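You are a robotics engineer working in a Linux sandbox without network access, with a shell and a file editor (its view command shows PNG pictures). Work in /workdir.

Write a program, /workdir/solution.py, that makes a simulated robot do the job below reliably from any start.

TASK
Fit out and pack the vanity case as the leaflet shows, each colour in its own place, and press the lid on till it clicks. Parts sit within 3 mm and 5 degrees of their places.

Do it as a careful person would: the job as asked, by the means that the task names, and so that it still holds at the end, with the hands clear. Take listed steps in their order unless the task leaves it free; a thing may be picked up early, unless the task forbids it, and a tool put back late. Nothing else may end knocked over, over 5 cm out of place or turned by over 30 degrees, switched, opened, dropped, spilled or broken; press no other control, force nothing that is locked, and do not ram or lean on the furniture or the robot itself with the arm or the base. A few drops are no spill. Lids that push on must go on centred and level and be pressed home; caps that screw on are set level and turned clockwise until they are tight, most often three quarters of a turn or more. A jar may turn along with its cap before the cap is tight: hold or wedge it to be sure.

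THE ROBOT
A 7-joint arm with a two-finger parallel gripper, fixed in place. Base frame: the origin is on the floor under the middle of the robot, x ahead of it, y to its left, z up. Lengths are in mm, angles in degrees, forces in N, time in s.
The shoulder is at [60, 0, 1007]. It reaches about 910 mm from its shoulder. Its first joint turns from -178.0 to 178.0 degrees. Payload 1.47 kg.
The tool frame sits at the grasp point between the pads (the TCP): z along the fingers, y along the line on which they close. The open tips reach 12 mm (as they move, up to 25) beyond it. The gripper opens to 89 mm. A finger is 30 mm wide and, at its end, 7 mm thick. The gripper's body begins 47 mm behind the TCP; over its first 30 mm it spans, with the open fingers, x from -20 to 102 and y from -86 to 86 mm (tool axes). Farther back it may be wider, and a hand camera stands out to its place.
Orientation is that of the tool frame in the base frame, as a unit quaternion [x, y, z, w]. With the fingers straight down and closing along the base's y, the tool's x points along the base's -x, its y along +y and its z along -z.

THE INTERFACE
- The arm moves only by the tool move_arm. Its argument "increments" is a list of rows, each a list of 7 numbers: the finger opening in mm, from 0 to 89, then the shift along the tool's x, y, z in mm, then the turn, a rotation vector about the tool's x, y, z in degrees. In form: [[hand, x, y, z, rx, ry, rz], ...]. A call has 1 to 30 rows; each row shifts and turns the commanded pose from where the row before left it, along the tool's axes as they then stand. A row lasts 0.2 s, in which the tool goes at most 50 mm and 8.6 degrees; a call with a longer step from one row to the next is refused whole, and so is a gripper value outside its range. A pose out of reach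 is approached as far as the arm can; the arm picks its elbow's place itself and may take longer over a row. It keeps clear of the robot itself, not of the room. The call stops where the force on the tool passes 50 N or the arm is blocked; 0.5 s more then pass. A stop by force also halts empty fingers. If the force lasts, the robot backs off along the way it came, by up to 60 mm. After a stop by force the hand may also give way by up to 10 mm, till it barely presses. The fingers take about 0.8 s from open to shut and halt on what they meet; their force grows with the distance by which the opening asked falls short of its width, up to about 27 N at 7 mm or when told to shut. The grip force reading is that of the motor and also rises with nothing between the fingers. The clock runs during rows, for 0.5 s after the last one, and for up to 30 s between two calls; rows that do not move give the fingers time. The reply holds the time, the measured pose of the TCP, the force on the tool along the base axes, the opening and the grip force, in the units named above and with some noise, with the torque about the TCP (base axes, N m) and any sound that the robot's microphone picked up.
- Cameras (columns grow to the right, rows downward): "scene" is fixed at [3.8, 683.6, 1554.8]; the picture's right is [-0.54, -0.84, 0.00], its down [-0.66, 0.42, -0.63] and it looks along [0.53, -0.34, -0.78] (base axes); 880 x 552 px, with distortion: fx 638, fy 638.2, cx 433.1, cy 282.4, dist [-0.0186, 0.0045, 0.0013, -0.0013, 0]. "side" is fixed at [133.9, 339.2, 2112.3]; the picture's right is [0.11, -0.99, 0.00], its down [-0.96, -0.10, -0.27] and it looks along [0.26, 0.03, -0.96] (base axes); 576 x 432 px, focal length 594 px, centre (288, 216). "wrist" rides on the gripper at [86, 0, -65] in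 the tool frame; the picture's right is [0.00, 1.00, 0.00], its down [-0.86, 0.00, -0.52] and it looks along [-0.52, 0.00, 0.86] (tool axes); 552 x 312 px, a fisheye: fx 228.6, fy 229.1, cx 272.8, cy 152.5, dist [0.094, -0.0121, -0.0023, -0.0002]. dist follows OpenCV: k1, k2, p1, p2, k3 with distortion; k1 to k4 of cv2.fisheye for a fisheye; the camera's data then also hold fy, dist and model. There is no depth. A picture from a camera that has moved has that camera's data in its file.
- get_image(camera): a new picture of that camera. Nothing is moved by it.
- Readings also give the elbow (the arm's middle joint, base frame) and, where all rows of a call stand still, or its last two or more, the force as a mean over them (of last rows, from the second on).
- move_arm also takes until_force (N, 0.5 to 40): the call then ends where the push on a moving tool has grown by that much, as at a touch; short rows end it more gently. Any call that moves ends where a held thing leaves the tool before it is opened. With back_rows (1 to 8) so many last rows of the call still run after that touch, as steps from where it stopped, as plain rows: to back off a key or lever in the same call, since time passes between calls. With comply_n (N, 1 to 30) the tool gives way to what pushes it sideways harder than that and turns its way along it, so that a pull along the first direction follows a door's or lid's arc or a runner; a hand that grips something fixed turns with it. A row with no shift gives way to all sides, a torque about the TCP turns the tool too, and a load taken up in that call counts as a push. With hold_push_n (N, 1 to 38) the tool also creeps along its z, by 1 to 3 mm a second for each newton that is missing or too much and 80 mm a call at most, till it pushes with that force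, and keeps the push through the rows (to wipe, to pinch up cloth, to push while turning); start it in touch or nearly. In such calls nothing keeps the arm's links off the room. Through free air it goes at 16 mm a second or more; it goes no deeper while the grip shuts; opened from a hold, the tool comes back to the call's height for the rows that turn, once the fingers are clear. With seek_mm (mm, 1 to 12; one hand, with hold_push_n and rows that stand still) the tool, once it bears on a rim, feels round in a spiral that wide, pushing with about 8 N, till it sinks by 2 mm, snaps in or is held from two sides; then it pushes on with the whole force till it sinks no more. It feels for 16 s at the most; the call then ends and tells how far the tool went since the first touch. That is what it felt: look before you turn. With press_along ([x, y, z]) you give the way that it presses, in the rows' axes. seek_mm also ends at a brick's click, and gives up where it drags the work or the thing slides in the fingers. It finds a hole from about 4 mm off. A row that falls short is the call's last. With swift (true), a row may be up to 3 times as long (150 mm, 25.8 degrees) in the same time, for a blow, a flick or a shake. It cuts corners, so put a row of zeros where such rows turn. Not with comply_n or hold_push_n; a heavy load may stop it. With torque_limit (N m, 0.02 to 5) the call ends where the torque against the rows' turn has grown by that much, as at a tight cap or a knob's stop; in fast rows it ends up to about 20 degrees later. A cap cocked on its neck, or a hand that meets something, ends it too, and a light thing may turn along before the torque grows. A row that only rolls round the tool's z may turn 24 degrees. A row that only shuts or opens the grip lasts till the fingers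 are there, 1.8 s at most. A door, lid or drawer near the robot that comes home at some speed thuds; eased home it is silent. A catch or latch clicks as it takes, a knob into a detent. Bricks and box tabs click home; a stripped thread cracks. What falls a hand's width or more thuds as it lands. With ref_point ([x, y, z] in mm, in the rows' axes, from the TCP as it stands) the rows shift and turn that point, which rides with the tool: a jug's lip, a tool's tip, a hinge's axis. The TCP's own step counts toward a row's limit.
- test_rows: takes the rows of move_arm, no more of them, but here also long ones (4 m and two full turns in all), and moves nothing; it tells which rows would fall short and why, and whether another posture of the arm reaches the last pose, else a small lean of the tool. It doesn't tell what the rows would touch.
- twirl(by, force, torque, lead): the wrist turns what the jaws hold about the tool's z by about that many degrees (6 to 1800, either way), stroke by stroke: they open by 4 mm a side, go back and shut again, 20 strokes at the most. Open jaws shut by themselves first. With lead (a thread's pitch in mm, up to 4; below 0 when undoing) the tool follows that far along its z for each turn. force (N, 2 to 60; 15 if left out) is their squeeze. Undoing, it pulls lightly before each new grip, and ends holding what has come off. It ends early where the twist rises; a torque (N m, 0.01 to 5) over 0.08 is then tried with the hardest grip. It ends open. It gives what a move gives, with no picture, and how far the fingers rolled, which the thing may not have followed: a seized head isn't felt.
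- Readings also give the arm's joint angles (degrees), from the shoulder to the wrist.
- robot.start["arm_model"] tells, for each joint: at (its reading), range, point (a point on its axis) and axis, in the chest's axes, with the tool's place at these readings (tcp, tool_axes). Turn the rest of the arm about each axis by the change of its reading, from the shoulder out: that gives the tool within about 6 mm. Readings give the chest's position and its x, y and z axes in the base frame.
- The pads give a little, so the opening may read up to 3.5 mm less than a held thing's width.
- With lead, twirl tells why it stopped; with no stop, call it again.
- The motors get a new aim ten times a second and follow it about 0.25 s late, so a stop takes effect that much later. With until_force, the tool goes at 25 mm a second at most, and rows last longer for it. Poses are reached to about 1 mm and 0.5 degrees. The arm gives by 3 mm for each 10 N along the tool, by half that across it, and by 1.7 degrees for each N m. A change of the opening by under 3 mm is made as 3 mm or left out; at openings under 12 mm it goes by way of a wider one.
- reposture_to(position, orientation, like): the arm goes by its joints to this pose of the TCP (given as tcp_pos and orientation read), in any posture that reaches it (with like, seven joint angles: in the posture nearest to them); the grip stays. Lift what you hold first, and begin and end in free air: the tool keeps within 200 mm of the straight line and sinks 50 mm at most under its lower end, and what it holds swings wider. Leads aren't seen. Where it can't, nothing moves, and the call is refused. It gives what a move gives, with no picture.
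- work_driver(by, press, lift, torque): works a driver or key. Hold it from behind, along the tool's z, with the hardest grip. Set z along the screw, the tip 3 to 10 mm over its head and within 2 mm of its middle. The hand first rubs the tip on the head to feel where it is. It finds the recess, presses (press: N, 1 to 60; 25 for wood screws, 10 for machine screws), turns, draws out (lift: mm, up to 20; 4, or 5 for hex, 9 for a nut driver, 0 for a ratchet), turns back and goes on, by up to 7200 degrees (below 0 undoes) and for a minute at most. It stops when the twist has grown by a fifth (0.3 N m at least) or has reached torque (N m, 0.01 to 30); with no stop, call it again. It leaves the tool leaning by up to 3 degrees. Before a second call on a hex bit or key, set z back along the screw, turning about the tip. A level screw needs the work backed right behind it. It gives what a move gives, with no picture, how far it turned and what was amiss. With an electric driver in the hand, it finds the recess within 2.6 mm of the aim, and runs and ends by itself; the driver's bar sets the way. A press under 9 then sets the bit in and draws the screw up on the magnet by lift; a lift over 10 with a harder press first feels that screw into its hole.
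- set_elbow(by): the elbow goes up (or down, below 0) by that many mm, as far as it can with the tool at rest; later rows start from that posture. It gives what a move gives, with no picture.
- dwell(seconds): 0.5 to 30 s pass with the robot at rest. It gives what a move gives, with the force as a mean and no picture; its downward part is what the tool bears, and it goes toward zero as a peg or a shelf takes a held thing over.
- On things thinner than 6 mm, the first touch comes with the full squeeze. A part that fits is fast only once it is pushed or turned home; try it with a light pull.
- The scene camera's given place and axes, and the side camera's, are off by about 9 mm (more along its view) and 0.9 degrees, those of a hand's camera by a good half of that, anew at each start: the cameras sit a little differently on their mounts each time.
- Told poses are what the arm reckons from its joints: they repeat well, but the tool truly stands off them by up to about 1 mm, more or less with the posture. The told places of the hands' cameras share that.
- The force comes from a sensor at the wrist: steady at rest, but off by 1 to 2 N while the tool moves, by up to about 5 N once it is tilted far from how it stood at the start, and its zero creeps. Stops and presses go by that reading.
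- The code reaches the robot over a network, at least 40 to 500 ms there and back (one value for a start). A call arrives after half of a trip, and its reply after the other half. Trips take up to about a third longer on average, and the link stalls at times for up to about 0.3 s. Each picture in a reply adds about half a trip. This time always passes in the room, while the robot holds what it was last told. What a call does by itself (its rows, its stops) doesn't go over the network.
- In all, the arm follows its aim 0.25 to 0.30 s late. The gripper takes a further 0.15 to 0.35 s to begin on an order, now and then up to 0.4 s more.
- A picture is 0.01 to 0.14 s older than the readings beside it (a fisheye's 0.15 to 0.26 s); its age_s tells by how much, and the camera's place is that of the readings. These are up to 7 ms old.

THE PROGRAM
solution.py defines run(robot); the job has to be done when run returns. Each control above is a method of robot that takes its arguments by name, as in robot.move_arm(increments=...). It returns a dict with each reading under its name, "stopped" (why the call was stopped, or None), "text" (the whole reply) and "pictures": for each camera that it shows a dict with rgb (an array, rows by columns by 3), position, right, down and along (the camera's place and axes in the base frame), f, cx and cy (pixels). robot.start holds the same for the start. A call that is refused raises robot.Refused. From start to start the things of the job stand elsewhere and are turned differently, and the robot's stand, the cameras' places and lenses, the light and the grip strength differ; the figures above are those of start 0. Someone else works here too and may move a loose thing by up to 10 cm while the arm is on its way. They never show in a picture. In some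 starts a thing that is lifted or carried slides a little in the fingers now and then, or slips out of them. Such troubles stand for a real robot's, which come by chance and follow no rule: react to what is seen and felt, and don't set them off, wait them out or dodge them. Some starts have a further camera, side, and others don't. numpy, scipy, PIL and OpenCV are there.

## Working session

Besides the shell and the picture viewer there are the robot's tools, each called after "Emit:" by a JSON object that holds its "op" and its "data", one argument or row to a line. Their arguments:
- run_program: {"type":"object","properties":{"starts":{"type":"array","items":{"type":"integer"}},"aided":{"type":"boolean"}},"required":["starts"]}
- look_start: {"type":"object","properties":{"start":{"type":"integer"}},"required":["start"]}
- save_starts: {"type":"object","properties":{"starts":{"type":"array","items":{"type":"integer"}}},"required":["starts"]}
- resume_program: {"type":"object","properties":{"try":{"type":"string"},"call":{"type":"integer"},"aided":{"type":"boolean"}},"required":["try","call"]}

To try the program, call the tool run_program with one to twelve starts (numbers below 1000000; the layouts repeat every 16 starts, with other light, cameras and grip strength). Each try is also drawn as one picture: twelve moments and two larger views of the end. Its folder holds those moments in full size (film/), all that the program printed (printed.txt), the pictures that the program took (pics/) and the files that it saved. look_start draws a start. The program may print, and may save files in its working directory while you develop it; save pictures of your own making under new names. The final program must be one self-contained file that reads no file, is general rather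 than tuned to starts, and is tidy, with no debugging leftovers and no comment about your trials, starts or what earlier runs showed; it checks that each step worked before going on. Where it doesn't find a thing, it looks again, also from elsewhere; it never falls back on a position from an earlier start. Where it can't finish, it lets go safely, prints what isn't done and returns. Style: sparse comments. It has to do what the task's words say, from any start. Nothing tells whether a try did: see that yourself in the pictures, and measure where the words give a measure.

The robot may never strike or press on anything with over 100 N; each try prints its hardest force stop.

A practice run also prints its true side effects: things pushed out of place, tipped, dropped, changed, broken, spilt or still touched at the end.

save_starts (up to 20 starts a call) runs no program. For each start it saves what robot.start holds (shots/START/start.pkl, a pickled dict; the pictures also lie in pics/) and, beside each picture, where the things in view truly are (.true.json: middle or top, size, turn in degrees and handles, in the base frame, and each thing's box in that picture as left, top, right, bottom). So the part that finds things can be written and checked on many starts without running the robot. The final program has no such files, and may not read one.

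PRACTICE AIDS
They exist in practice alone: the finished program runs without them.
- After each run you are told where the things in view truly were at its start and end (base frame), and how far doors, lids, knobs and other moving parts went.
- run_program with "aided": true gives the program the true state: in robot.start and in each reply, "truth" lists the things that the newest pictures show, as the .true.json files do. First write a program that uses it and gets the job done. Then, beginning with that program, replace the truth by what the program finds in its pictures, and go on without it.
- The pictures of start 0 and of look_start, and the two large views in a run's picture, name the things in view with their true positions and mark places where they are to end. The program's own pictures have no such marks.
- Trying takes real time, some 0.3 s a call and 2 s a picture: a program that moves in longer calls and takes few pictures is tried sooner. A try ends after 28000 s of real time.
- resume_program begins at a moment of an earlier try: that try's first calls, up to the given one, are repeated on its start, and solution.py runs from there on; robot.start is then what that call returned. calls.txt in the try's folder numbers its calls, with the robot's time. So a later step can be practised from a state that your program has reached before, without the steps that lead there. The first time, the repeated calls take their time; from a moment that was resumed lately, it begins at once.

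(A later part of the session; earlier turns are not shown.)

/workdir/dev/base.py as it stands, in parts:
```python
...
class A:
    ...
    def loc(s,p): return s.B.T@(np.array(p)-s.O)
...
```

Emit:
{"op": "run_program", "data": {
  "starts": [5],
  "aided": true
}}

```text
start 5: the program ran to its end; ended at 504 s after 264 calls; force stops 0; side effects: vc black on the floor; picture: runs/007_start5/film.png
truly, at the start (base frame, mm): long divider middle [443.0, 160.0, 778.0], turned -45.0 degrees; short divider middle [359.0, 187.0, 778.0], turned -45.0 degrees; short divider middle [470.0, 76.0, 778.0], turned -45.0 degrees; red mini polish bottle middle [293.0, 184.0, 785.0], turned 39.0 degrees; purple mini polish bottle middle [357.0, 97.0, 785.0], turned 31.0 degrees; teal mini polish bottle middle [298.0, 337.0, 785.0], turned 38.0 degrees; green travel pot middle [259.0, 252.0, 782.0], turned -45.0 degrees; blue travel pot middle [332.0, 266.0, 782.0], turned 127.0 degrees; yellow travel pot middle [209.0, 301.0, 782.0], turned -45.0 degrees; lift-out tray middle [367.0, 440.0, 775.0], turned -45.0 degrees; black square lipstick middle [481.0, -42.0, 766.0], turned 61.0 degrees; orange square lipstick middle [612.0, 25.0, 768.0], turned -43.0 degrees; silver square lipstick middle [554.0, -62.0, 768.0], turned 74.0 degrees; bronzer compact middle [594.0, -144.0, 766.0], turned -68.0 degrees; vanity case lid middle [762.0, 41.0, 793.0], turned -37.0 degrees; vanity case middle [528.0, 245.0, 793.0], turned -45.0 degrees
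truly, at the end (base frame, mm): long divider middle [528.0, 244.0, 783.0], turned -45.0 degrees; short divider middle [503.0, 270.0, 783.0], turned 45.0 degrees; short divider middle [552.0, 219.0, 783.0], turned 45.0 degrees; red mini polish bottle middle [503.0, 320.0, 790.0], turned 38.0 degrees; purple mini polish bottle middle [552.0, 269.0, 790.0], turned 31.0 degrees; teal mini polish bottle middle [601.0, 219.0, 790.0], turned 37.0 degrees; green travel pot middle [453.0, 270.0, 787.0], turned -138.0 degrees; blue travel pot middle [503.0, 218.0, 787.0], turned 37.0 degrees; yellow travel pot middle [554.0, 169.0, 787.0], turned -45.0 degrees; lift-out tray middle [528.0, 244.0, 837.0], turned -45.0 degrees; black square lipstick middle [214.0, -240.0, 10.0], turned -54.0 degrees; orange square lipstick middle [612.0, 26.0, 768.0], turned -43.0 degrees; silver square lipstick middle [461.0, 248.0, 834.0], turned -45.0 degrees; bronzer compact middle [567.0, 206.0, 832.0], turned -68.0 degrees; vanity case lid middle [528.0, 244.0, 864.0], turned -45.0 degrees; vanity case middle [528.0, 244.0, 793.0], turned -45.0 degrees
.1  0.4] M [-0.01 -0.23  0.01] g 12.0 26.1 [ 23  68 -51  47  47  81  25] 
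go t 479.1 at [308.1  21.3  94.2] err [-1.1  0.1 -0.8] [-0.11  0.04  0.02] F [-0.1  0.  -2.5] M [-0.01 -0.01  0.  ] g 12.0 26.2 [ 23  67 -51  46  46  82  26] 
go t 480.9 at [307.9  20.3 169.4] err [ -1.2  -0.9 -20.6] [0.04 0.11 0.02] F [-0.6 -0.1 -2.2] M [ 0.01 -0.08  0.  ] g 12.0 25.5 [ 12  68 -48  24  44  96  32] {'out of reach, approached as far as the arm can': 'row 4 (row 4: the arm is stretched; short by 20.0 '}
go t 484.9 at [ -0.6   0.2 189.4] err [-0.6  0.2 -0.6] [ 0.02 -0.26  0.08] F [-0.4 -0.3 -2.1] M [ 0.04 -0.05  0.  ] g 12.0 26.2 [ 88  28 -71 104  29  68  53] 
   TRUE vanity case lid [  0.1   0.7 145.2] 0.0 0 [867.0, 938.0]
go t 488.1 at [  0.5   0.6 159.9] err [ 0.5  0.6 18.9] [ 0.06 -0.15 -0.03] F [-0.7 -0.1 -1.9] M [ 0.01 -0.1   0.01] g 12.0 26.1 [ 86  30 -68 107  31  64  51] {'stopped in row 4': 'the force on the tool changed by as much as was as'}
dwell t 489.6 at [ -0.6   0.7 160. ] err [-0.6  0.7 19. ] [ 0.02 -0.26  0.08] F [-0.4  0.1 -1.9] M [-0.02 -0.05  0.01] g 12.0 25.9 [ 86  30 -68 107  31  64  51] 
   TRUE vanity case lid [  0.1   0.7 115.2] 0.0 0 [838.0, 908.0]
go t 493.0 at [ -0.2  -0.5 151. ] err [-0.2 -0.5  3. ] [-0.26 -0.02 -0.03] F [-2.3 -2.8  5.2] M [-0.01 -0.07 -0.02] g 12.0 25.7 [ 85  31 -67 107  31  64  51] 
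   TRUE vanity case lid [  0.1  -0.7 106.2] 0.0 0 [829.0, 899.0]
clock: 493.0
tcp_pos: [527.9, 244.4, 908.8]
orientation: [0.924, -0.383, 0.001, 0.002]
contact_force: [-3.6, -0.3, 5.2]
mean force: [-3.7, -0.39, 5.14]
moment: [-0.06, -0.04, -0.02]
grip_width: 12.0
grip_force: 25.7
joint angles: [85.2, 30.6, -67.1, 107.3, 31.3, 63.5, 51.0]
elbow: [121.8, 162.1, 1249.0]
joints allow a turn about the tool's z of: [140.0, -240.0]
chest position: [-0.2, -0.1, 1006.9]
chest axes: [[1.0, 0.0, 0.0002], [0.0, 1.0, 0.0001], [-0.0002, -0.0001, 1.0]]
grip t 495.4 at [ -0.2  -0.6 151.2] err [-0.2 -0.6  3.2] [-0.26 -0.02  0.08] F [-0.4  0.1  0.3] M [-0.02 -0.04  0.  ] g 30.0 0.1 [ 85  30 -67 107  31  64  51] {'heard': 'snap'}
   TRUE vanity case lid [  0.1  -0.7 106.2] 0.0 0 [829.0, 899.0]
go t 497.6 at [  0.4   0.2 210.1] err [0.4 0.2 0.1] [-0.26 -0.02  0.08] F [-0.5  0.4  0.1] M [-0.06 -0.06  0.  ] g 30.0 0.0 [ 87  26 -70 102  26  71  54] 
   TRUE vanity case lid [  0.1  -0.7 106.2] 0.0 0 [829.0, 899.0]
go t 502.2 at [  0.2 -99.9 220.4] err [0.2 0.1 0.4] [-0.41  0.08  0.03] F [-0.2 -0.1  0.4] M [-0.01 -0.04  0.  ] g 30.0 0.1 [ 98 -20 -67 122 -20  68  -5]
```

```bash
cd /workdir; grep -e ==== -e TRUE -e stopped -e grip -e dwell -e reach -e sound -e click runs/007_start5/printed.txt | sed -e 's/err.*F \[/F [/' -e 's/\[ *-\?[0-9]* *-\?[0-9]* *-\?[0-9]* *-\?[0-9]* *-\?[0-9]* *-\?[0-9]* *-\?[0-9]*\]//' | cut -c1-170 | tr -s ' '
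```

```text
===== long
grip t 38.6 at [ -1.4 -120.1 46.9] F [-0.1 -0.8 0. ] M [-0.04 -0.02 0.01] g 2.8 22.4 
 TRUE long divider [ 0.1 0.7 108.2] 0.0 0 [846.0, 886.0]
go t 50.6 at [-0.4 0. 51.8] F [-0.1 -0.3 0.5] M [0.03 0.01 0.01] g 2.8 22.6 {'stopped in row 10': 'the force on the tool changed by as much as was as'}
dwell t 52.1 at [-0.4 -0.1 51.8] F [-0.4 -0.2 0.3] M [ 0.04 -0.08 0.01] g 2.8 22.5 
 TRUE long divider [ 0.1 0.7 25.2] 0.0 0 [763.0, 803.0]
grip t 54.5 at [-0.4 -0.1 51.8] F [-0.3 0. 0.1] M [-0.01 -0.04 0.01] g 12.0 0.0 
 TRUE long divider [ 0.1 0.7 25.2] 0.0 0 [763.0, 803.0]
 TRUE long divider [ 0.1 0.7 25.2] 0.0 0 [763.0, 803.0]
===== short
grip t 68.0 at [ -79.4 -160.4 51.7] F [-0.2 0.2 0.3] M [-0.03 -0.01 0. ] g 2.8 23.5 
 TRUE short divider [-35.2 2.1 103.2] 90.0 0 [841.0, 881.0]
 TRUE short divider [ 77.9 -160.5 20.2] 0.0 0 [758.0, 798.0]
go t 78.8 at [-34.2 -0.3 118.3] F [-0.3 -1.6 -0.4] M [-0.17 -0.03 0. ] g 2.8 23.1 {'stopped in row 3': 'the force on the tool changed by as much as was as'}
dwell t 80.3 at [-34.4 -0.2 118.7] F [-0.1 -2.5 -0.6] M [-0.21 -0.01 0. ] g 2.8 22.6 
 TRUE short divider [-35.2 0.7 87.2] 90.0 0 [825.0, 866.0]
 TRUE short divider [ 77.9 -160.5 20.2] 0.0 0 [758.0, 798.0]
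grip t 82.7 at [-34.9 0.6 118.9] F [0. 0.3 0.5] M [-0.04 0. 0. ] g 12.0 0.0 
 TRUE short divider [-35.2 0.7 25.2] 90.0 0 [763.0, 803.0]
 TRUE short divider [ 77.9 -160.5 20.2] 0.0 0 [758.0, 798.0]
 TRUE short divider [-35.2 0.7 25.2] 90.0 0 [763.0, 803.0]
 TRUE short divider [ 77.9 -160.5 20.2] 0.0 0 [758.0, 798.0]
===== short
grip t 97.0 at [ 78.7 -160.3 51.4] F [ 0.5 -2.6 1. ] M [-0.08 0.03 -0.07] g 3.2 23.4 
 TRUE short divider [-35.2 0.7 25.2] 90.0 0 [763.0, 803.0]
 TRUE short divider [ 34.1 0.7 104.2] 90.0 0 [842.0, 883.0]
go t 110.0 at [35.2 0.8 69.3] F [-0.2 -0.2 1.5] M [-0.04 -0.01 0. ] g 2.8 22.7 {'stopped in row 9': 'the force on the tool changed by as much as was as'}
dwell t 111.5 at [35.1 0.8 69.3] F [0. 0. 1.3] M [-0.02 -0.02 0. ] g 2.8 23.6 
 TRUE short divider [-35.2 0.7 25.2] 90.0 0 [763.0, 803.0]
 TRUE short divider [34.1 0.7 38.2] 90.0 0 [776.0, 817.0]
grip t 114.1 at [35.1 0.8 69.8] F [-0.6 0.1 1.8] M [-0.03 -0.01 0. ] g 12.0 0.0 {'heard': 'thud, thud'}
 TRUE short divider [-35.2 0.7 25.2] 90.0 0 [763.0, 803.0]
 TRUE short divider [34.8 0. 25.2] 90.0 0 [763.0, 803.0]
 TRUE short divider [-35.2 0.7 25.2] 90.0 0 [763.0, 803.0]
 TRUE short divider [34.8 0. 25.2] 90.0 0 [763.0, 803.0]
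===== red
grip t 127.4 at [-123.2 -209.2 62.2] F [-0.4 -0.1 0.1] M [ 0.01 -0.06 0. ] g 16.0 26.1 
 TRUE red mini polish bottle [-71.3 35.4 99.2] 84.0 1 [830.0, 884.0]
go t 139.2 at [-70.6 35.6 66.8] F [0. 0. 0.9] M [ 0.01 -0.01 0. ] g 16.0 26.1 {'stopped in row 9': 'the force on the tool changed by as much as was as'}
dwell t 140.7 at [-70.6 35.6 66.8] F [-0.1 -0.1 0.3] M [ 0.01 -0.04 0. ] g 16.0 26.6 
 TRUE red mini polish bottle [-71.3 35.4 32.2] 84.0 1 [763.0, 817.0]
grip t 143.2 at [-70.6 35.6 66.8] F [-0.1 -0.4 0. ] M [ 0.06 -0.01 0. ] g 25.6 0.0 
 TRUE red mini polish bottle [-71.3 35.4 32.2] 84.0 0 [763.0, 817.0]
 TRUE red mini polish bottle [-71.3 35.4 32.2] 84.0 0 [763.0, 817.0]
===== purple mini
grip t 156.7 at [ -16.3 -225.8 62.9] F [-0.1 0.1 0. ] M [-0.01 -0.05 0. ] g 16.0 26.2 
 TRUE purple mini polish bottle [-1.3 36.1 99.2] 76.0 1 [830.0, 884.0]
go t 168.9 at [ 0.4 34.7 67.6] F [-0.3 0. 0.6] M [-0.01 -0.05 0. ] g 16.0 25.8 {'stopped in row 9': 'the force on the tool changed by as much as was as'}
dwell t 170.3 at [ 0.4 34.9 67.6] F [-0.4 -0.1 0.3] M [-0. -0.07 0. ] g 16.0 25.6 
 TRUE purple mini polish bottle [-0.6 35.4 32.2] 76.0 1 [763.0, 817.0]
grip t 172.7 at [ 0.3 34.9 67.6] F [-0.5 -0.2 0.1] M [ 0.03 -0.07 0.01] g 25.6 0.1 
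 TRUE purple mini polish bottle [-0.6 35.4 32.2] 76.0 0 [763.0, 817.0]
 TRUE purple mini polish bottle [-0.6 35.4 32.2] 76.0 0 [763.0, 817.0]
===== teal
grip t 186.0 at [-228.5 -97.8 63.6] F [-0.3 0.1 0.3] M [-0.01 0. 0. ] g 15.5 25.4 
 TRUE teal mini polish bottle [69.4 34.6 98.2] 83.0 0 [829.0, 883.0]
go t 198.4 at [69.8 34.9 68.4] F [-0.6 0.1 0.8] M [-0.02 -0.06 0. ] g 15.5 25.4 {'stopped in row 9': 'the force on the tool changed by as much as was as'}
dwell t 199.9 at [69.8 34.9 68.4] F [-0.5 0.1 0.7] M [-0.02 -0.06 -0.01] g 15.5 25.8 
 TRUE teal mini polish bottle [69.4 34.6 32.2] 83.0 1 [763.0, 817.0]
grip t 202.4 at [69.8 34.9 68.4] F [-0.4 0.2 0.3] M [-0.02 -0.05 -0.01] g 25.6 0.1 
 TRUE teal mini polish bottle [69.4 34.6 32.2] 83.0 0 [763.0, 817.0]
 TRUE teal mini polish bottle [69.4 34.6 32.2] 83.0 0 [763.0, 817.0]
===== green
grip t 217.2 at [-195.8 -185.6 57.2] F [0.1 0.1 0.3] M [-0.03 0.03 0.01] g 39.6 25.9 
 TRUE green travel pot [-69.9 -35.4 97.2] -92.0 1 [831.0, 879.0]
go t 230.4 at [-70. -35.4 66.3] F [-0. -0.4 0.7] M [ 0.01 -0.01 0. ] g 39.2 24.4 {'stopped in row 8': 'the force on the tool changed by as much as was as'}
dwell t 231.9 at [-70.2 -35.1 66.2] F [-0.1 -0.5 0.6] M [ 0.06 -0.03 0. ] g 39.2 24.9 
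 TRUE green travel pot [-70.6 -34.6 29.2] -92.0 0 [763.0, 811.0]
grip t 234.3 at [-68.1 -35.4 65.7] F [ 2.8 -0.1 -0.6] M [ 0.05 -0.04 -0.02] g 47.2 0.1 
 TRUE green travel pot [-72. -34.6 29.2] -92.0 0 [763.0, 811.0]
 TRUE green travel pot [-72. -34.6 29.2] -92.0 0 [763.0, 811.0]
===== blue
grip t 249.3 at [-154.8 -123.2 58. ] F [-0.4 -0.6 0.4] M [ 0.06 -0.05 0. ] g 39.2 26.1 
 TRUE blue travel pot [ -0.6 -36.8 100.2] 82.0 0 [834.0, 883.0]
go t 262.5 at [ 0.3 -35.1 62.9] F [0. 0.3 0.5] M [ 0.01 -0.05 0. ] g 39.2 25.8 {'stopped in row 9': 'the force on the tool changed by as much as was as'}
dwell t 263.9 at [ 0.1 -35.1 62.9] F [0. 0. 0.6] M [-0. -0.06 0. ] g 39.2 26.3 
 TRUE blue travel pot [ 0.1 -36.1 29.2] 82.0 0 [763.0, 811.0]
grip t 266.4 at [ 0.2 -35. 62.9] F [-0.4 0. 0.1] M [-0.01 -0.06 -0.01] g 48.0 0.0 
 TRUE blue travel pot [ 0.1 -36.1 29.2] 82.0 0 [763.0, 811.0]
 TRUE blue travel pot [ 0.1 -36.1 29.2] 82.0 0 [763.0, 811.0]
===== yellow
grip t 281.1 at [-265.3 -186.1 59. ] F [-0.1 0.7 2.6] M [0.07 0.03 0. ] g 39.6 25.4 
 TRUE yellow travel pot [ 70.9 -34.6 99.2] 0.0 0 [833.0, 881.0]
go t 293.9 at [ 71.3 -34.9 63.9] F [-0.2 0.1 0.6] M [-0.04 -0.04 -0.01] g 39.6 25.2 {'stopped in row 9': 'the force on the tool changed by as much as was as'}
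dwell t 295.3 at [ 71.2 -34.7 63.9] F [-0.4 0.2 0.2] M [-0.04 -0.08 -0.02] g 39.6 26.0 
 TRUE yellow travel pot [ 70.9 -34.6 29.2] 0.0 0 [763.0, 811.0]
grip t 297.8 at [ 71.1 -33.9 63.9] F [-0.6 2.5 -0.1] M [-0.01 -0.06 -0.01] g 47.2 0.0 
 TRUE yellow travel pot [ 70.9 -36.1 29.2] 0.0 0 [763.0, 811.0]
 TRUE yellow travel pot [ 70.9 -36.1 29.2] 0.0 0 [763.0, 811.0]
===== tray
grip t 313.1 at [-252.2 23.9 43.4] F [-0.2 0.1 0.4] M [-0.03 -0.03 -0.01] g 8.0 25.9 
 TRUE lift-out tray [ -0.6 1.4 110.2] 0.0 0 [850.0, 885.0]
go t 323.3 at [ -0.4 -0.3 117.5] F [-0.6 0. -0.5] M [ 0.02 -0.08 0.01] g 8.0 25.6 {'stopped in row 4': 'the force on the tool changed by as much as was as'}
dwell t 324.8 at [ -0.4 -0.1 117.7] F [-0.4 -0.1 -0.9] M [ 0.01 -0.07 0.01] g 8.0 25.7 
 TRUE lift-out tray [-1.3 0.7 87.2] 0.0 0 [828.0, 862.0]
grip t 327.1 at [ -0.5 -0.1 117.7] F [-0.4 -0.1 0.3] M [-0.01 -0.04 0. ] g 20.4 0.1 
 TRUE lift-out tray [-0.6 0. 83.2] 0.0 3 [820.0, 862.0]
 TRUE lift-out tray [-0.6 0. 83.2] 0.0 3 [820.0, 862.0]
===== orange
go t 340.0 at [214.5 -95.5 49. ] F [-0.9 -0.5 1. ] M [ 0.04 -0.08 0.01] g 39.2 0.0 {'stopped in row 3': 'the force on the tool changed by as much as was as'}
dwell t 341.4 at [214.5 -95.5 49.1] F [-0.6 -0.2 0.5] M [ 0.01 -0.08 0.01] g 39.6 0.1 
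grip t 343.2 at [214.4 -95.5 49. ] F [-0.4 0.2 -0.1] M [-0.04 -0.04 0. ] g 0.0 18.6 
go t 358.2 at [215.2 -96.7 48.9] F [-0.4 -0.7 1.2] M [ 0.01 -0.06 0.01] g 40.0 0.0 {'stopped in row 3': 'the force on the tool changed by as much as was as'}
dwell t 359.7 at [213.9 -96.7 49.2] F [-0. -0.1 0. ] M [0.02 0.01 0.01] g 40.0 0.0 
grip t 361.5 at [214. -96.7 49.1] F [-0.4 0.1 0.3] M [-0.02 -0.05 0. ] g 0.0 21.4 
go t 376.3 at [214.3 -95.7 53.2] F [-0.5 -1.1 1.3] M [-0.01 -0.04 0. ] g 39.6 0.2 {'stopped in row 3': 'the force on the tool changed by as much as was as'}
dwell t 377.7 at [214.3 -95.7 53.3] F [-0.4 -0.3 0.5] M [-0.01 -0.08 0. ] g 40.0 0.0 
grip t 379.5 at [213.8 -95. 53.3] F [-0.7 0.1 0.2] M [-0.03 -0.1 0. ] g 0.0 20.6 
 TRUE orange square lipstick [213.7 -95.5 10.2] 2.0 0 [758.0, 778.0]
go t 393.1 at [-52.3 -0.1 96.1] F [-0.3 -0.3 0.6] M [-0.03 -0.07 0. ] g 40.0 0.8 {'stopped in row 6': 'the force on the tool changed by as much as was as'}
dwell t 394.5 at [-52.5 0.1 96.2] F [-0.5 -0.2 0.5] M [-0.01 -0.09 0. ] g 40.0 0.4 
 TRUE orange square lipstick [213.7 -95.5 10.2] 2.0 0 [758.0, 778.0]
grip t 396.9 at [-52.6 0.1 96.5] F [-0.9 0.1 1.1] M [ 0.03 -0.08 0.01] g 28.0 0.3 
 TRUE orange square lipstick [213.7 -95.5 10.2] 2.0 0 [758.0, 778.0]
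 TRUE orange square lipstick [213.7 -95.5 10.2] 2.0 0 [758.0, 778.0]
===== silver
grip t 413.1 at [ 232.9 -201. 28.5] F [-0.7 0.1 0.2] M [-0.02 -0.09 0.01] g 20.0 26.0 
 TRUE silver square lipstick [-52.9 -43.8 122.2] 0.0 1 [869.0, 890.0]
go t 425.9 at [-51.6 -44.7 97.2] F [-0. -0.1 0.5] M [-0.02 -0.04 0.01] g 20.0 25.9 {'stopped in row 6': 'the force on the tool changed by as much as was as'}
dwell t 427.4 at [-52. -44.3 97.2] F [-0.4 -0.1 0.6] M [-0.03 -0.07 0.01] g 20.0 25.7 
 TRUE silver square lipstick [-52.9 -43.8 79.2] 0.0 1 [826.0, 847.0]
grip t 429.9 at [-52. -44.3 97.2] F [-0.2 0.2 0.2] M [-0.01 -0.04 0.01] g 28.0 0.1 
 TRUE silver square lipstick [-51.5 -43.8 76.2] 0.0 0 [824.0, 844.0]
 TRUE silver square lipstick [-51.5 -43.8 76.2] 0.0 0 [824.0, 844.0]
===== compact
grip t 446.3 at [ 320.5 -229.2 31.2] F [-0.7 0. 0.4] M [-0.02 -0.11 0. ] g 55.6 25.8 
 TRUE bronzer compact [ 53.9 0.7 118.2] -23.0 0 [867.0, 884.0]
go t 457.9 at [54.8 -0.2 97. ] F [-0.4 -0.1 0.7] M [-0.01 -0.06 0. ] g 55.6 25.7 {'stopped in row 6': 'the force on the tool changed by as much as was as'}
dwell t 459.3 at [54.7 -0.1 97. ] F [-0.5 0.1 0.7] M [-0.02 -0.06 0.01] g 55.6 25.8 
 TRUE bronzer compact [54.6 0. 74.2] -23.0 0 [824.0, 841.0]
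grip t 461.8 at [54.7 -0.1 97. ] F [-0.4 0.1 0.4] M [-0.03 -0.06 0.01] g 64.4 0.1 
 TRUE bronzer compact [54.6 0. 74.2] -23.0 0 [824.0, 841.0]
 TRUE bronzer compact [54.6 0. 74.2] -23.0 0 [824.0, 841.0]
===== lid
go t 468.1 at [302.1 19.3 189.2] F [-0.4 0.1 0.4] M [-0.02 -0.05 0.01] g 30.4 0.1 {'out of reach, approached as far as the arm can': 'row 11 (row 11: the arm is stre
grip t 477.3 at [308.5 21.4 79.8] F [-0.8 -0.1 0.4] M [-0.01 -0.23 0.01] g 12.0 26.1 
go t 480.9 at [307.9 20.3 169.4] F [-0.6 -0.1 -2.2] M [ 0.01 -0.08 0. ] g 12.0 25.5 {'out of reach, approached as far as the arm can': 'row 4 (row 4: the arm is stret
 TRUE vanity case lid [ 0.1 0.7 145.2] 0.0 0 [867.0, 938.0]
go t 488.1 at [ 0.5 0.6 159.9] F [-0.7 -0.1 -1.9] M [ 0.01 -0.1 0.01] g 12.0 26.1 {'stopped in row 4': 'the force on the tool changed by as much as was as'}
dwell t 489.6 at [ -0.6 0.7 160. ] F [-0.4 0.1 -1.9] M [-0.02 -0.05 0.01] g 12.0 25.9 
 TRUE vanity case lid [ 0.1 0.7 115.2] 0.0 0 [838.0, 908.0]
 TRUE vanity case lid [ 0.1 -0.7 106.2] 0.0 0 [829.0, 899.0]
grip_width: 12.0
grip_force: 25.7
grip t 495.4 at [ -0.2 -0.6 151.2] F [-0.4 0.1 0.3] M [-0.02 -0.04 0. ] g 30.0 0.1 {'heard': 'snap'}
 TRUE vanity case lid [ 0.1 -0.7 106.2] 0.0 0 [829.0, 899.0]
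 TRUE vanity case lid [ 0.1 -0.7 106.2] 0.0 0 [829.0, 899.0]
```

```bash
cd /workdir; python3 - <<'E'
import pickle
log=pickle.load(open('runs/007_start5/log.pkl','rb'))
last=None
for i,l in enumerate(log):
    t=[(t['centre'],t['tilt'],t['yaw']) for t in l['truth'] if 'black' in t['name']]
    if t!=last: print(i,l['r']['clock'],l['r']['tcp_pos'],t)
    last=t
E
```

```text
0 12.6 [676.6, 372.5, 872.4] [([481.0, -42.0, 766.0], 27, 61.0)]
8 52.1 [528.1, 244.8, 809.6] [([481.0, -43.0, 766.0], 27, 61.0)]
19 116.5 [552.9, 219.9, 912.7] [([214.0, -240.0, 10.0], 0, -54.0)]
```

View /workdir/runs/007_start5/film.png

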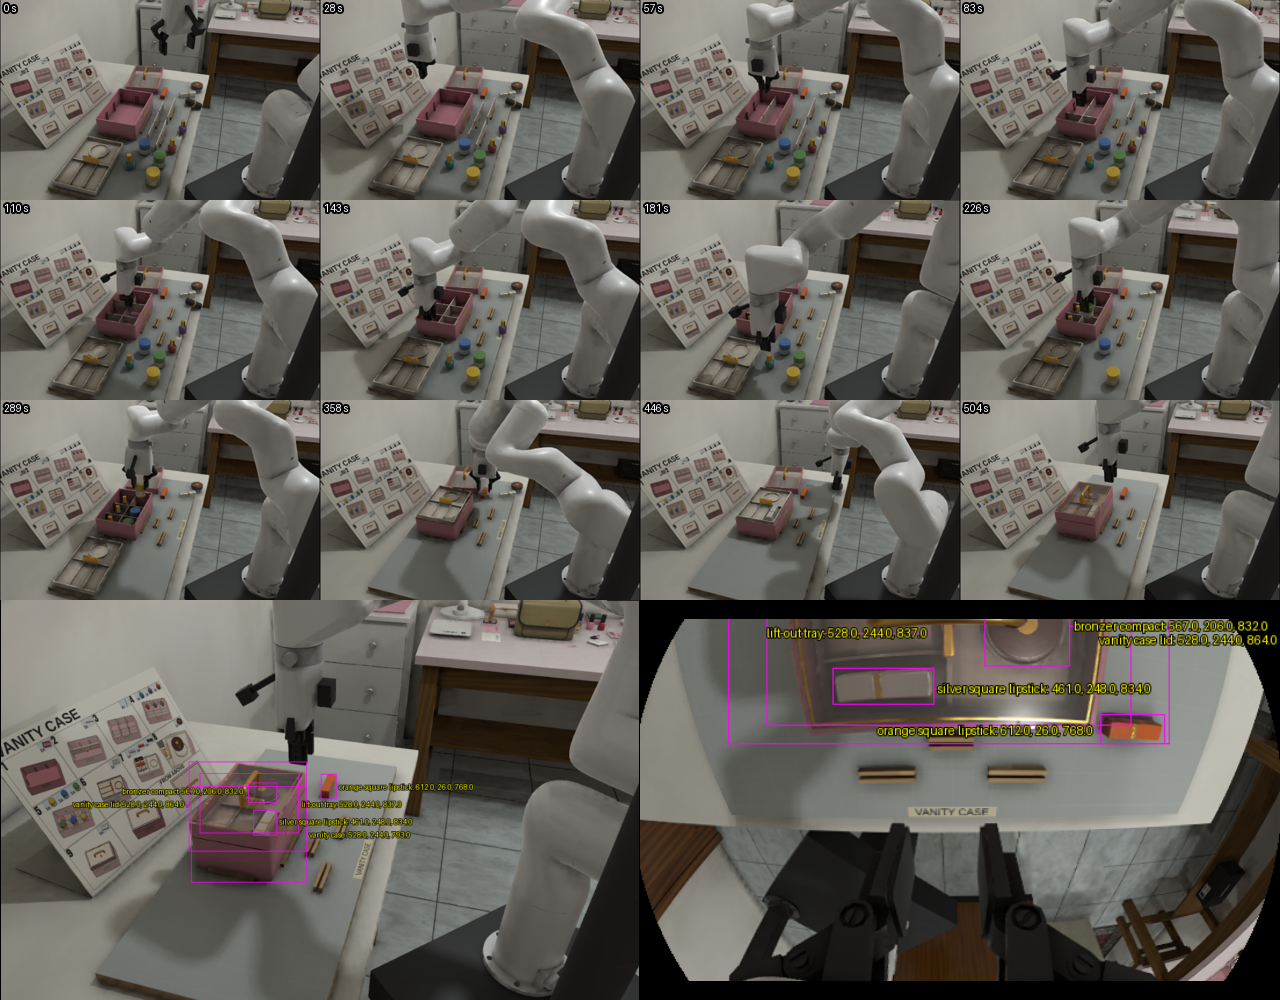

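```bash
cd /workdir; cat dev/base.py > solution.py; cat >> solution.py <<'E'
def run(robot):
    a=A(robot)
    last={}
    for k in range(21):
        for i,t in enumerate(a.r['truth']):
            v=(tuple(a.loc(t['centre']).round()),t.get('tilt'),t.get('yaw'))
            if 'short' in t['name']: continue
            if t['name'] in last and last[t['name']]!=v: print(a.r['clock'],t['name'],np.array(v[0]),v[1:])
            last[t['name']]=v
        a.r=robot.dwell(seconds=30)
E
```

```text
(no output)
```

Emit:
{"op": "run_program", "data": {
  "starts": [5,13,7,4],
  "aided": true
}}

```text
start 5: the program ran to its end; ended at 650 s after 21 calls; force stops 0; side effects: none; picture: runs/008_start5/film.png
truly, at the start (base frame, mm): long divider middle [443.0, 160.0, 778.0], turned -45.0 degrees; short divider middle [359.0, 187.0, 778.0], turned -45.0 degrees; short divider middle [470.0, 76.0, 778.0], turned -45.0 degrees; red mini polish bottle middle [293.0, 184.0, 785.0], turned 39.0 degrees; purple mini polish bottle middle [357.0, 97.0, 785.0], turned 31.0 degrees; teal mini polish bottle middle [298.0, 337.0, 785.0], turned 38.0 degrees; green travel pot middle [259.0, 252.0, 782.0], turned -45.0 degrees; blue travel pot middle [332.0, 266.0, 782.0], turned 127.0 degrees; yellow travel pot middle [209.0, 301.0, 782.0], turned -45.0 degrees; lift-out tray middle [367.0, 440.0, 775.0], turned -45.0 degrees; black square lipstick middle [481.0, -42.0, 766.0], turned 61.0 degrees; orange square lipstick middle [612.0, 25.0, 768.0], turned -43.0 degrees; silver square lipstick middle [554.0, -62.0, 768.0], turned 74.0 degrees; bronzer compact middle [594.0, -144.0, 766.0], turned -68.0 degrees; vanity case lid middle [762.0, 41.0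, 793.0], turned -37.0 degrees; vanity case middle [528.0, 245.0, 793.0], turned -45.0 degrees
truly, at the end (base frame, mm): long divider middle [443.0, 160.0, 778.0], turned -45.0 degrees; short divider middle [359.0, 187.0, 778.0], turned -45.0 degrees; short divider middle [470.0, 76.0, 778.0], turned -45.0 degrees; red mini polish bottle middle [293.0, 184.0, 785.0], turned 39.0 degrees; purple mini polish bottle middle [357.0, 97.0, 785.0], turned 31.0 degrees; teal mini polish bottle middle [298.0, 337.0, 785.0], turned 38.0 degrees; green travel pot middle [259.0, 252.0, 782.0], turned -45.0 degrees; blue travel pot middle [332.0, 266.0, 782.0], turned 127.0 degrees; yellow travel pot middle [209.0, 301.0, 782.0], turned -45.0 degrees; lift-out tray middle [367.0, 440.0, 775.0], turned -45.0 degrees; black square lipstick middle [481.0, -42.0, 766.0], turned 61.0 degrees; orange square lipstick middle [612.0, 25.0, 768.0], turned -43.0 degrees; silver square lipstick middle [554.0, -62.0, 768.0], turned 74.0 degrees; bronzer compact middle [594.0, -144.0, 766.0], turned -68.0 degrees; vanity case lid middle [762.0, 41.0, 793.0], turned -37.0 degrees; vanity case middle [528.0, 245.0, 793.0], turned -45.0 degrees

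start 13: the program ran to its end; ended at 647 s after 21 calls; force stops 0; side effects: none; picture: runs/008_start13/film.png
truly, at the start (base frame, mm): long divider middle [407.0, 195.0, 778.0], turned -45.0 degrees; short divider middle [324.0, 222.0, 778.0], turned -45.0 degrees; short divider middle [434.0, 112.0, 778.0], turned -45.0 degrees; red mini polish bottle middle [201.0, 280.0, 785.0], turned 137.0 degrees; purple mini polish bottle middle [291.0, 355.0, 785.0], turned -11.0 degrees; teal mini polish bottle middle [190.0, 359.0, 785.0], turned -54.0 degrees; green travel pot middle [267.0, 191.0, 782.0], turned -128.0 degrees; blue travel pot middle [60.0, 431.0, 759.0], turned -125.0 degrees; yellow travel pot middle [246.0, 392.0, 782.0], turned 44.0 degrees; lift-out tray middle [332.0, 476.0, 775.0], turned -45.0 degrees; black square lipstick middle [424.0, 14.0, 766.0], turned 62.0 degrees; orange square lipstick middle [337.0, 136.0, 768.0], turned -139.0 degrees; silver square lipstick middle [581.0, 109.0, 768.0], turned 35.0 degrees; bronzer compact middle [615.0, -74.0, 766.0], turned 88.0 degrees; vanity case lid middle [743.0, 5.0, 792.0], turned 133.0 degrees; purple pyjama shorts middle [144.0, 760.0, 773.0], its own corners (two of the hem, then the upper outer ends) [[105.0, 736.0, 741.0], [203.0, 650.0, 741.0], [276.0, 725.0, 746.0], [189.0, 848.0, 742.0]], the middle of its top edge [212.0, 721.0, 741.0], 18% lying open
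truly, at the end (base frame, mm): long divider middle [407.0, 195.0, 778.0], turned -45.0 degrees; short divider middle [324.0, 222.0, 778.0], turned -45.0 degrees; short divider middle [434.0, 112.0, 778.0], turned -45.0 degrees; red mini polish bottle middle [201.0, 280.0, 785.0], turned 137.0 degrees; purple mini polish bottle middle [291.0, 355.0, 785.0], turned -11.0 degrees; teal mini polish bottle middle [190.0, 359.0, 785.0], turned -54.0 degrees; green travel pot middle [267.0, 191.0, 782.0], turned -128.0 degrees; blue travel pot middle [60.0, 431.0, 759.0], turned -125.0 degrees; yellow travel pot middle [246.0, 392.0, 782.0], turned 44.0 degrees; lift-out tray middle [332.0, 476.0, 775.0], turned -45.0 degrees; black square lipstick middle [424.0, 14.0, 766.0], turned 62.0 degrees; orange square lipstick middle [337.0, 136.0, 768.0], turned -139.0 degrees; silver square lipstick middle [581.0, 109.0, 768.0], turned 35.0 degrees; bronzer compact middle [615.0, -74.0, 766.0], turned 88.0 degrees; vanity case lid middle [743.0, 5.0, 792.0], turned 133.0 degrees; purple pyjama shorts middle [144.0, 760.0, 773.0], its own corners (two of the hem, then the upper outer ends) [[105.0, 736.0, 741.0], [203.0, 650.0, 741.0], [276.0, 725.0, 746.0], [189.0, 848.0, 742.0]], the middle of its top edge [212.0, 721.0, 741.0], 18% lying open

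start 7: the program ran to its end; ended at 642 s after 21 calls; force stops 0; side effects: none; picture: runs/008_start7/film.png
truly, at the start (base frame, mm): long divider middle [549.0, 195.0, 778.0], turned -45.0 degrees; short divider middle [465.0, 222.0, 778.0], turned -45.0 degrees; short divider middle [576.0, 112.0, 778.0], turned -45.0 degrees; red mini polish bottle middle [431.0, 135.0, 767.0], turned 121.0 degrees; purple mini polish bottle middle [354.0, 368.0, 785.0], turned 134.0 degrees; teal mini polish bottle middle [313.0, 472.0, 785.0], turned -85.0 degrees; green travel pot middle [452.0, 293.0, 782.0], turned 134.0 degrees; blue travel pot middle [197.0, 415.0, 760.0], turned -133.0 degrees; yellow travel pot middle [366.0, 286.0, 782.0], turned -69.0 degrees; lift-out tray middle [473.0, 476.0, 775.0], turned -45.0 degrees; black square lipstick middle [624.0, -80.0, 750.0], turned 135.0 degrees; orange square lipstick middle [738.0, -147.0, 764.0], turned -40.0 degrees; silver square lipstick middle [727.0, 44.0, 768.0], turned 109.0 degrees; bronzer compact middle [781.0, -86.0, 766.0], turned -13.0 degrees; vanity case lid middle [829.0, 119.0, 793.0], turned -45.0 degrees; vanity case work board middle [591.0, 237.0, 755.0], turned -45.0 degrees
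truly, at the end (base frame, mm): long divider middle [549.0, 195.0, 778.0], turned -45.0 degrees; short divider middle [465.0, 222.0, 778.0], turned -45.0 degrees; short divider middle [576.0, 112.0, 778.0], turned -45.0 degrees; red mini polish bottle middle [431.0, 135.0, 767.0], turned 121.0 degrees; purple mini polish bottle middle [354.0, 368.0, 785.0], turned 134.0 degrees; teal mini polish bottle middle [313.0, 472.0, 785.0], turned -85.0 degrees; green travel pot middle [452.0, 293.0, 782.0], turned 134.0 degrees; blue travel pot middle [197.0, 415.0, 760.0], turned -133.0 degrees; yellow travel pot middle [366.0, 286.0, 782.0], turned -69.0 degrees; lift-out tray middle [473.0, 476.0, 775.0], turned -45.0 degrees; black square lipstick middle [624.0, -80.0, 750.0], turned 135.0 degrees; orange square lipstick middle [738.0, -147.0, 764.0], turned -40.0 degrees; silver square lipstick middle [727.0, 44.0, 768.0], turned 109.0 degrees; bronzer compact middle [781.0, -86.0, 766.0], turned -13.0 degrees; vanity case lid middle [829.0, 119.0, 793.0], turned -45.0 degrees; vanity case work board middle [591.0, 237.0, 755.0], turned -45.0 degrees

start 4: the program ran to its end; ended at 647 s after 21 calls; force stops 0; side effects: none; picture: runs/008_start4/film.png
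truly, at the start (base frame, mm): long divider middle [513.0, 301.0, 778.0], turned -45.0 degrees; short divider middle [430.0, 328.0, 778.0], turned -45.0 degrees; short divider middle [540.0, 218.0, 778.0], turned -45.0 degrees; red mini polish bottle middle [345.0, 522.0, 785.0], turned -73.0 degrees; purple mini polish bottle middle [422.0, 443.0, 785.0], turned -101.0 degrees; teal mini polish bottle middle [280.0, 568.0, 785.0], turned -89.0 degrees; green travel pot middle [298.0, 365.0, 782.0], turned 165.0 degrees; blue travel pot middle [168.0, 537.0, 759.0], turned -137.0 degrees; yellow travel pot middle [280.0, 443.0, 782.0], turned -45.0 degrees; lift-out tray middle [438.0, 582.0, 775.0], turned -45.0 degrees; black square lipstick middle [442.0, 272.0, 768.0], turned -47.0 degrees; orange square lipstick middle [519.0, 146.0, 768.0], turned -172.0 degrees; silver square lipstick middle [713.0, 154.0, 768.0], turned 140.0 degrees; bronzer compact middle [651.0, -14.0, 760.0], turned 176.0 degrees; vanity case lid middle [794.0, 225.0, 793.0], turned -45.0 degrees
truly, at the end (base frame, mm): long divider middle [513.0, 301.0, 778.0], turned -45.0 degrees; short divider middle [430.0, 328.0, 778.0], turned -45.0 degrees; short divider middle [540.0, 218.0, 778.0], turned -45.0 degrees; red mini polish bottle middle [345.0, 522.0, 785.0], turned -73.0 degrees; purple mini polish bottle middle [422.0, 443.0, 785.0], turned -101.0 degrees; teal mini polish bottle middle [280.0, 568.0, 785.0], turned -89.0 degrees; green travel pot middle [298.0, 365.0, 782.0], turned 165.0 degrees; blue travel pot middle [168.0, 537.0, 759.0], turned -137.0 degrees; yellow travel pot middle [280.0, 443.0, 782.0], turned -45.0 degrees; lift-out tray middle [438.0, 582.0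, 775.0], turned -45.0 degrees; black square lipstick middle [442.0, 272.0, 768.0], turned -47.0 degrees; orange square lipstick middle [519.0, 146.0, 768.0], turned -172.0 degrees; silver square lipstick middle [713.0, 154.0, 768.0], turned 140.0 degrees; bronzer compact middle [651.0, -14.0, 760.0], turned 176.0 degrees; vanity case lid middle [794.0, 225.0, 793.0], turned -45.0 degrees
```

```bash
cd /workdir; ls runs
```

```text
002_start5
003_start0
004_start5
005_start5
006_start5
007_start5
008_start13
008_start4
008_start5
008_start7
```

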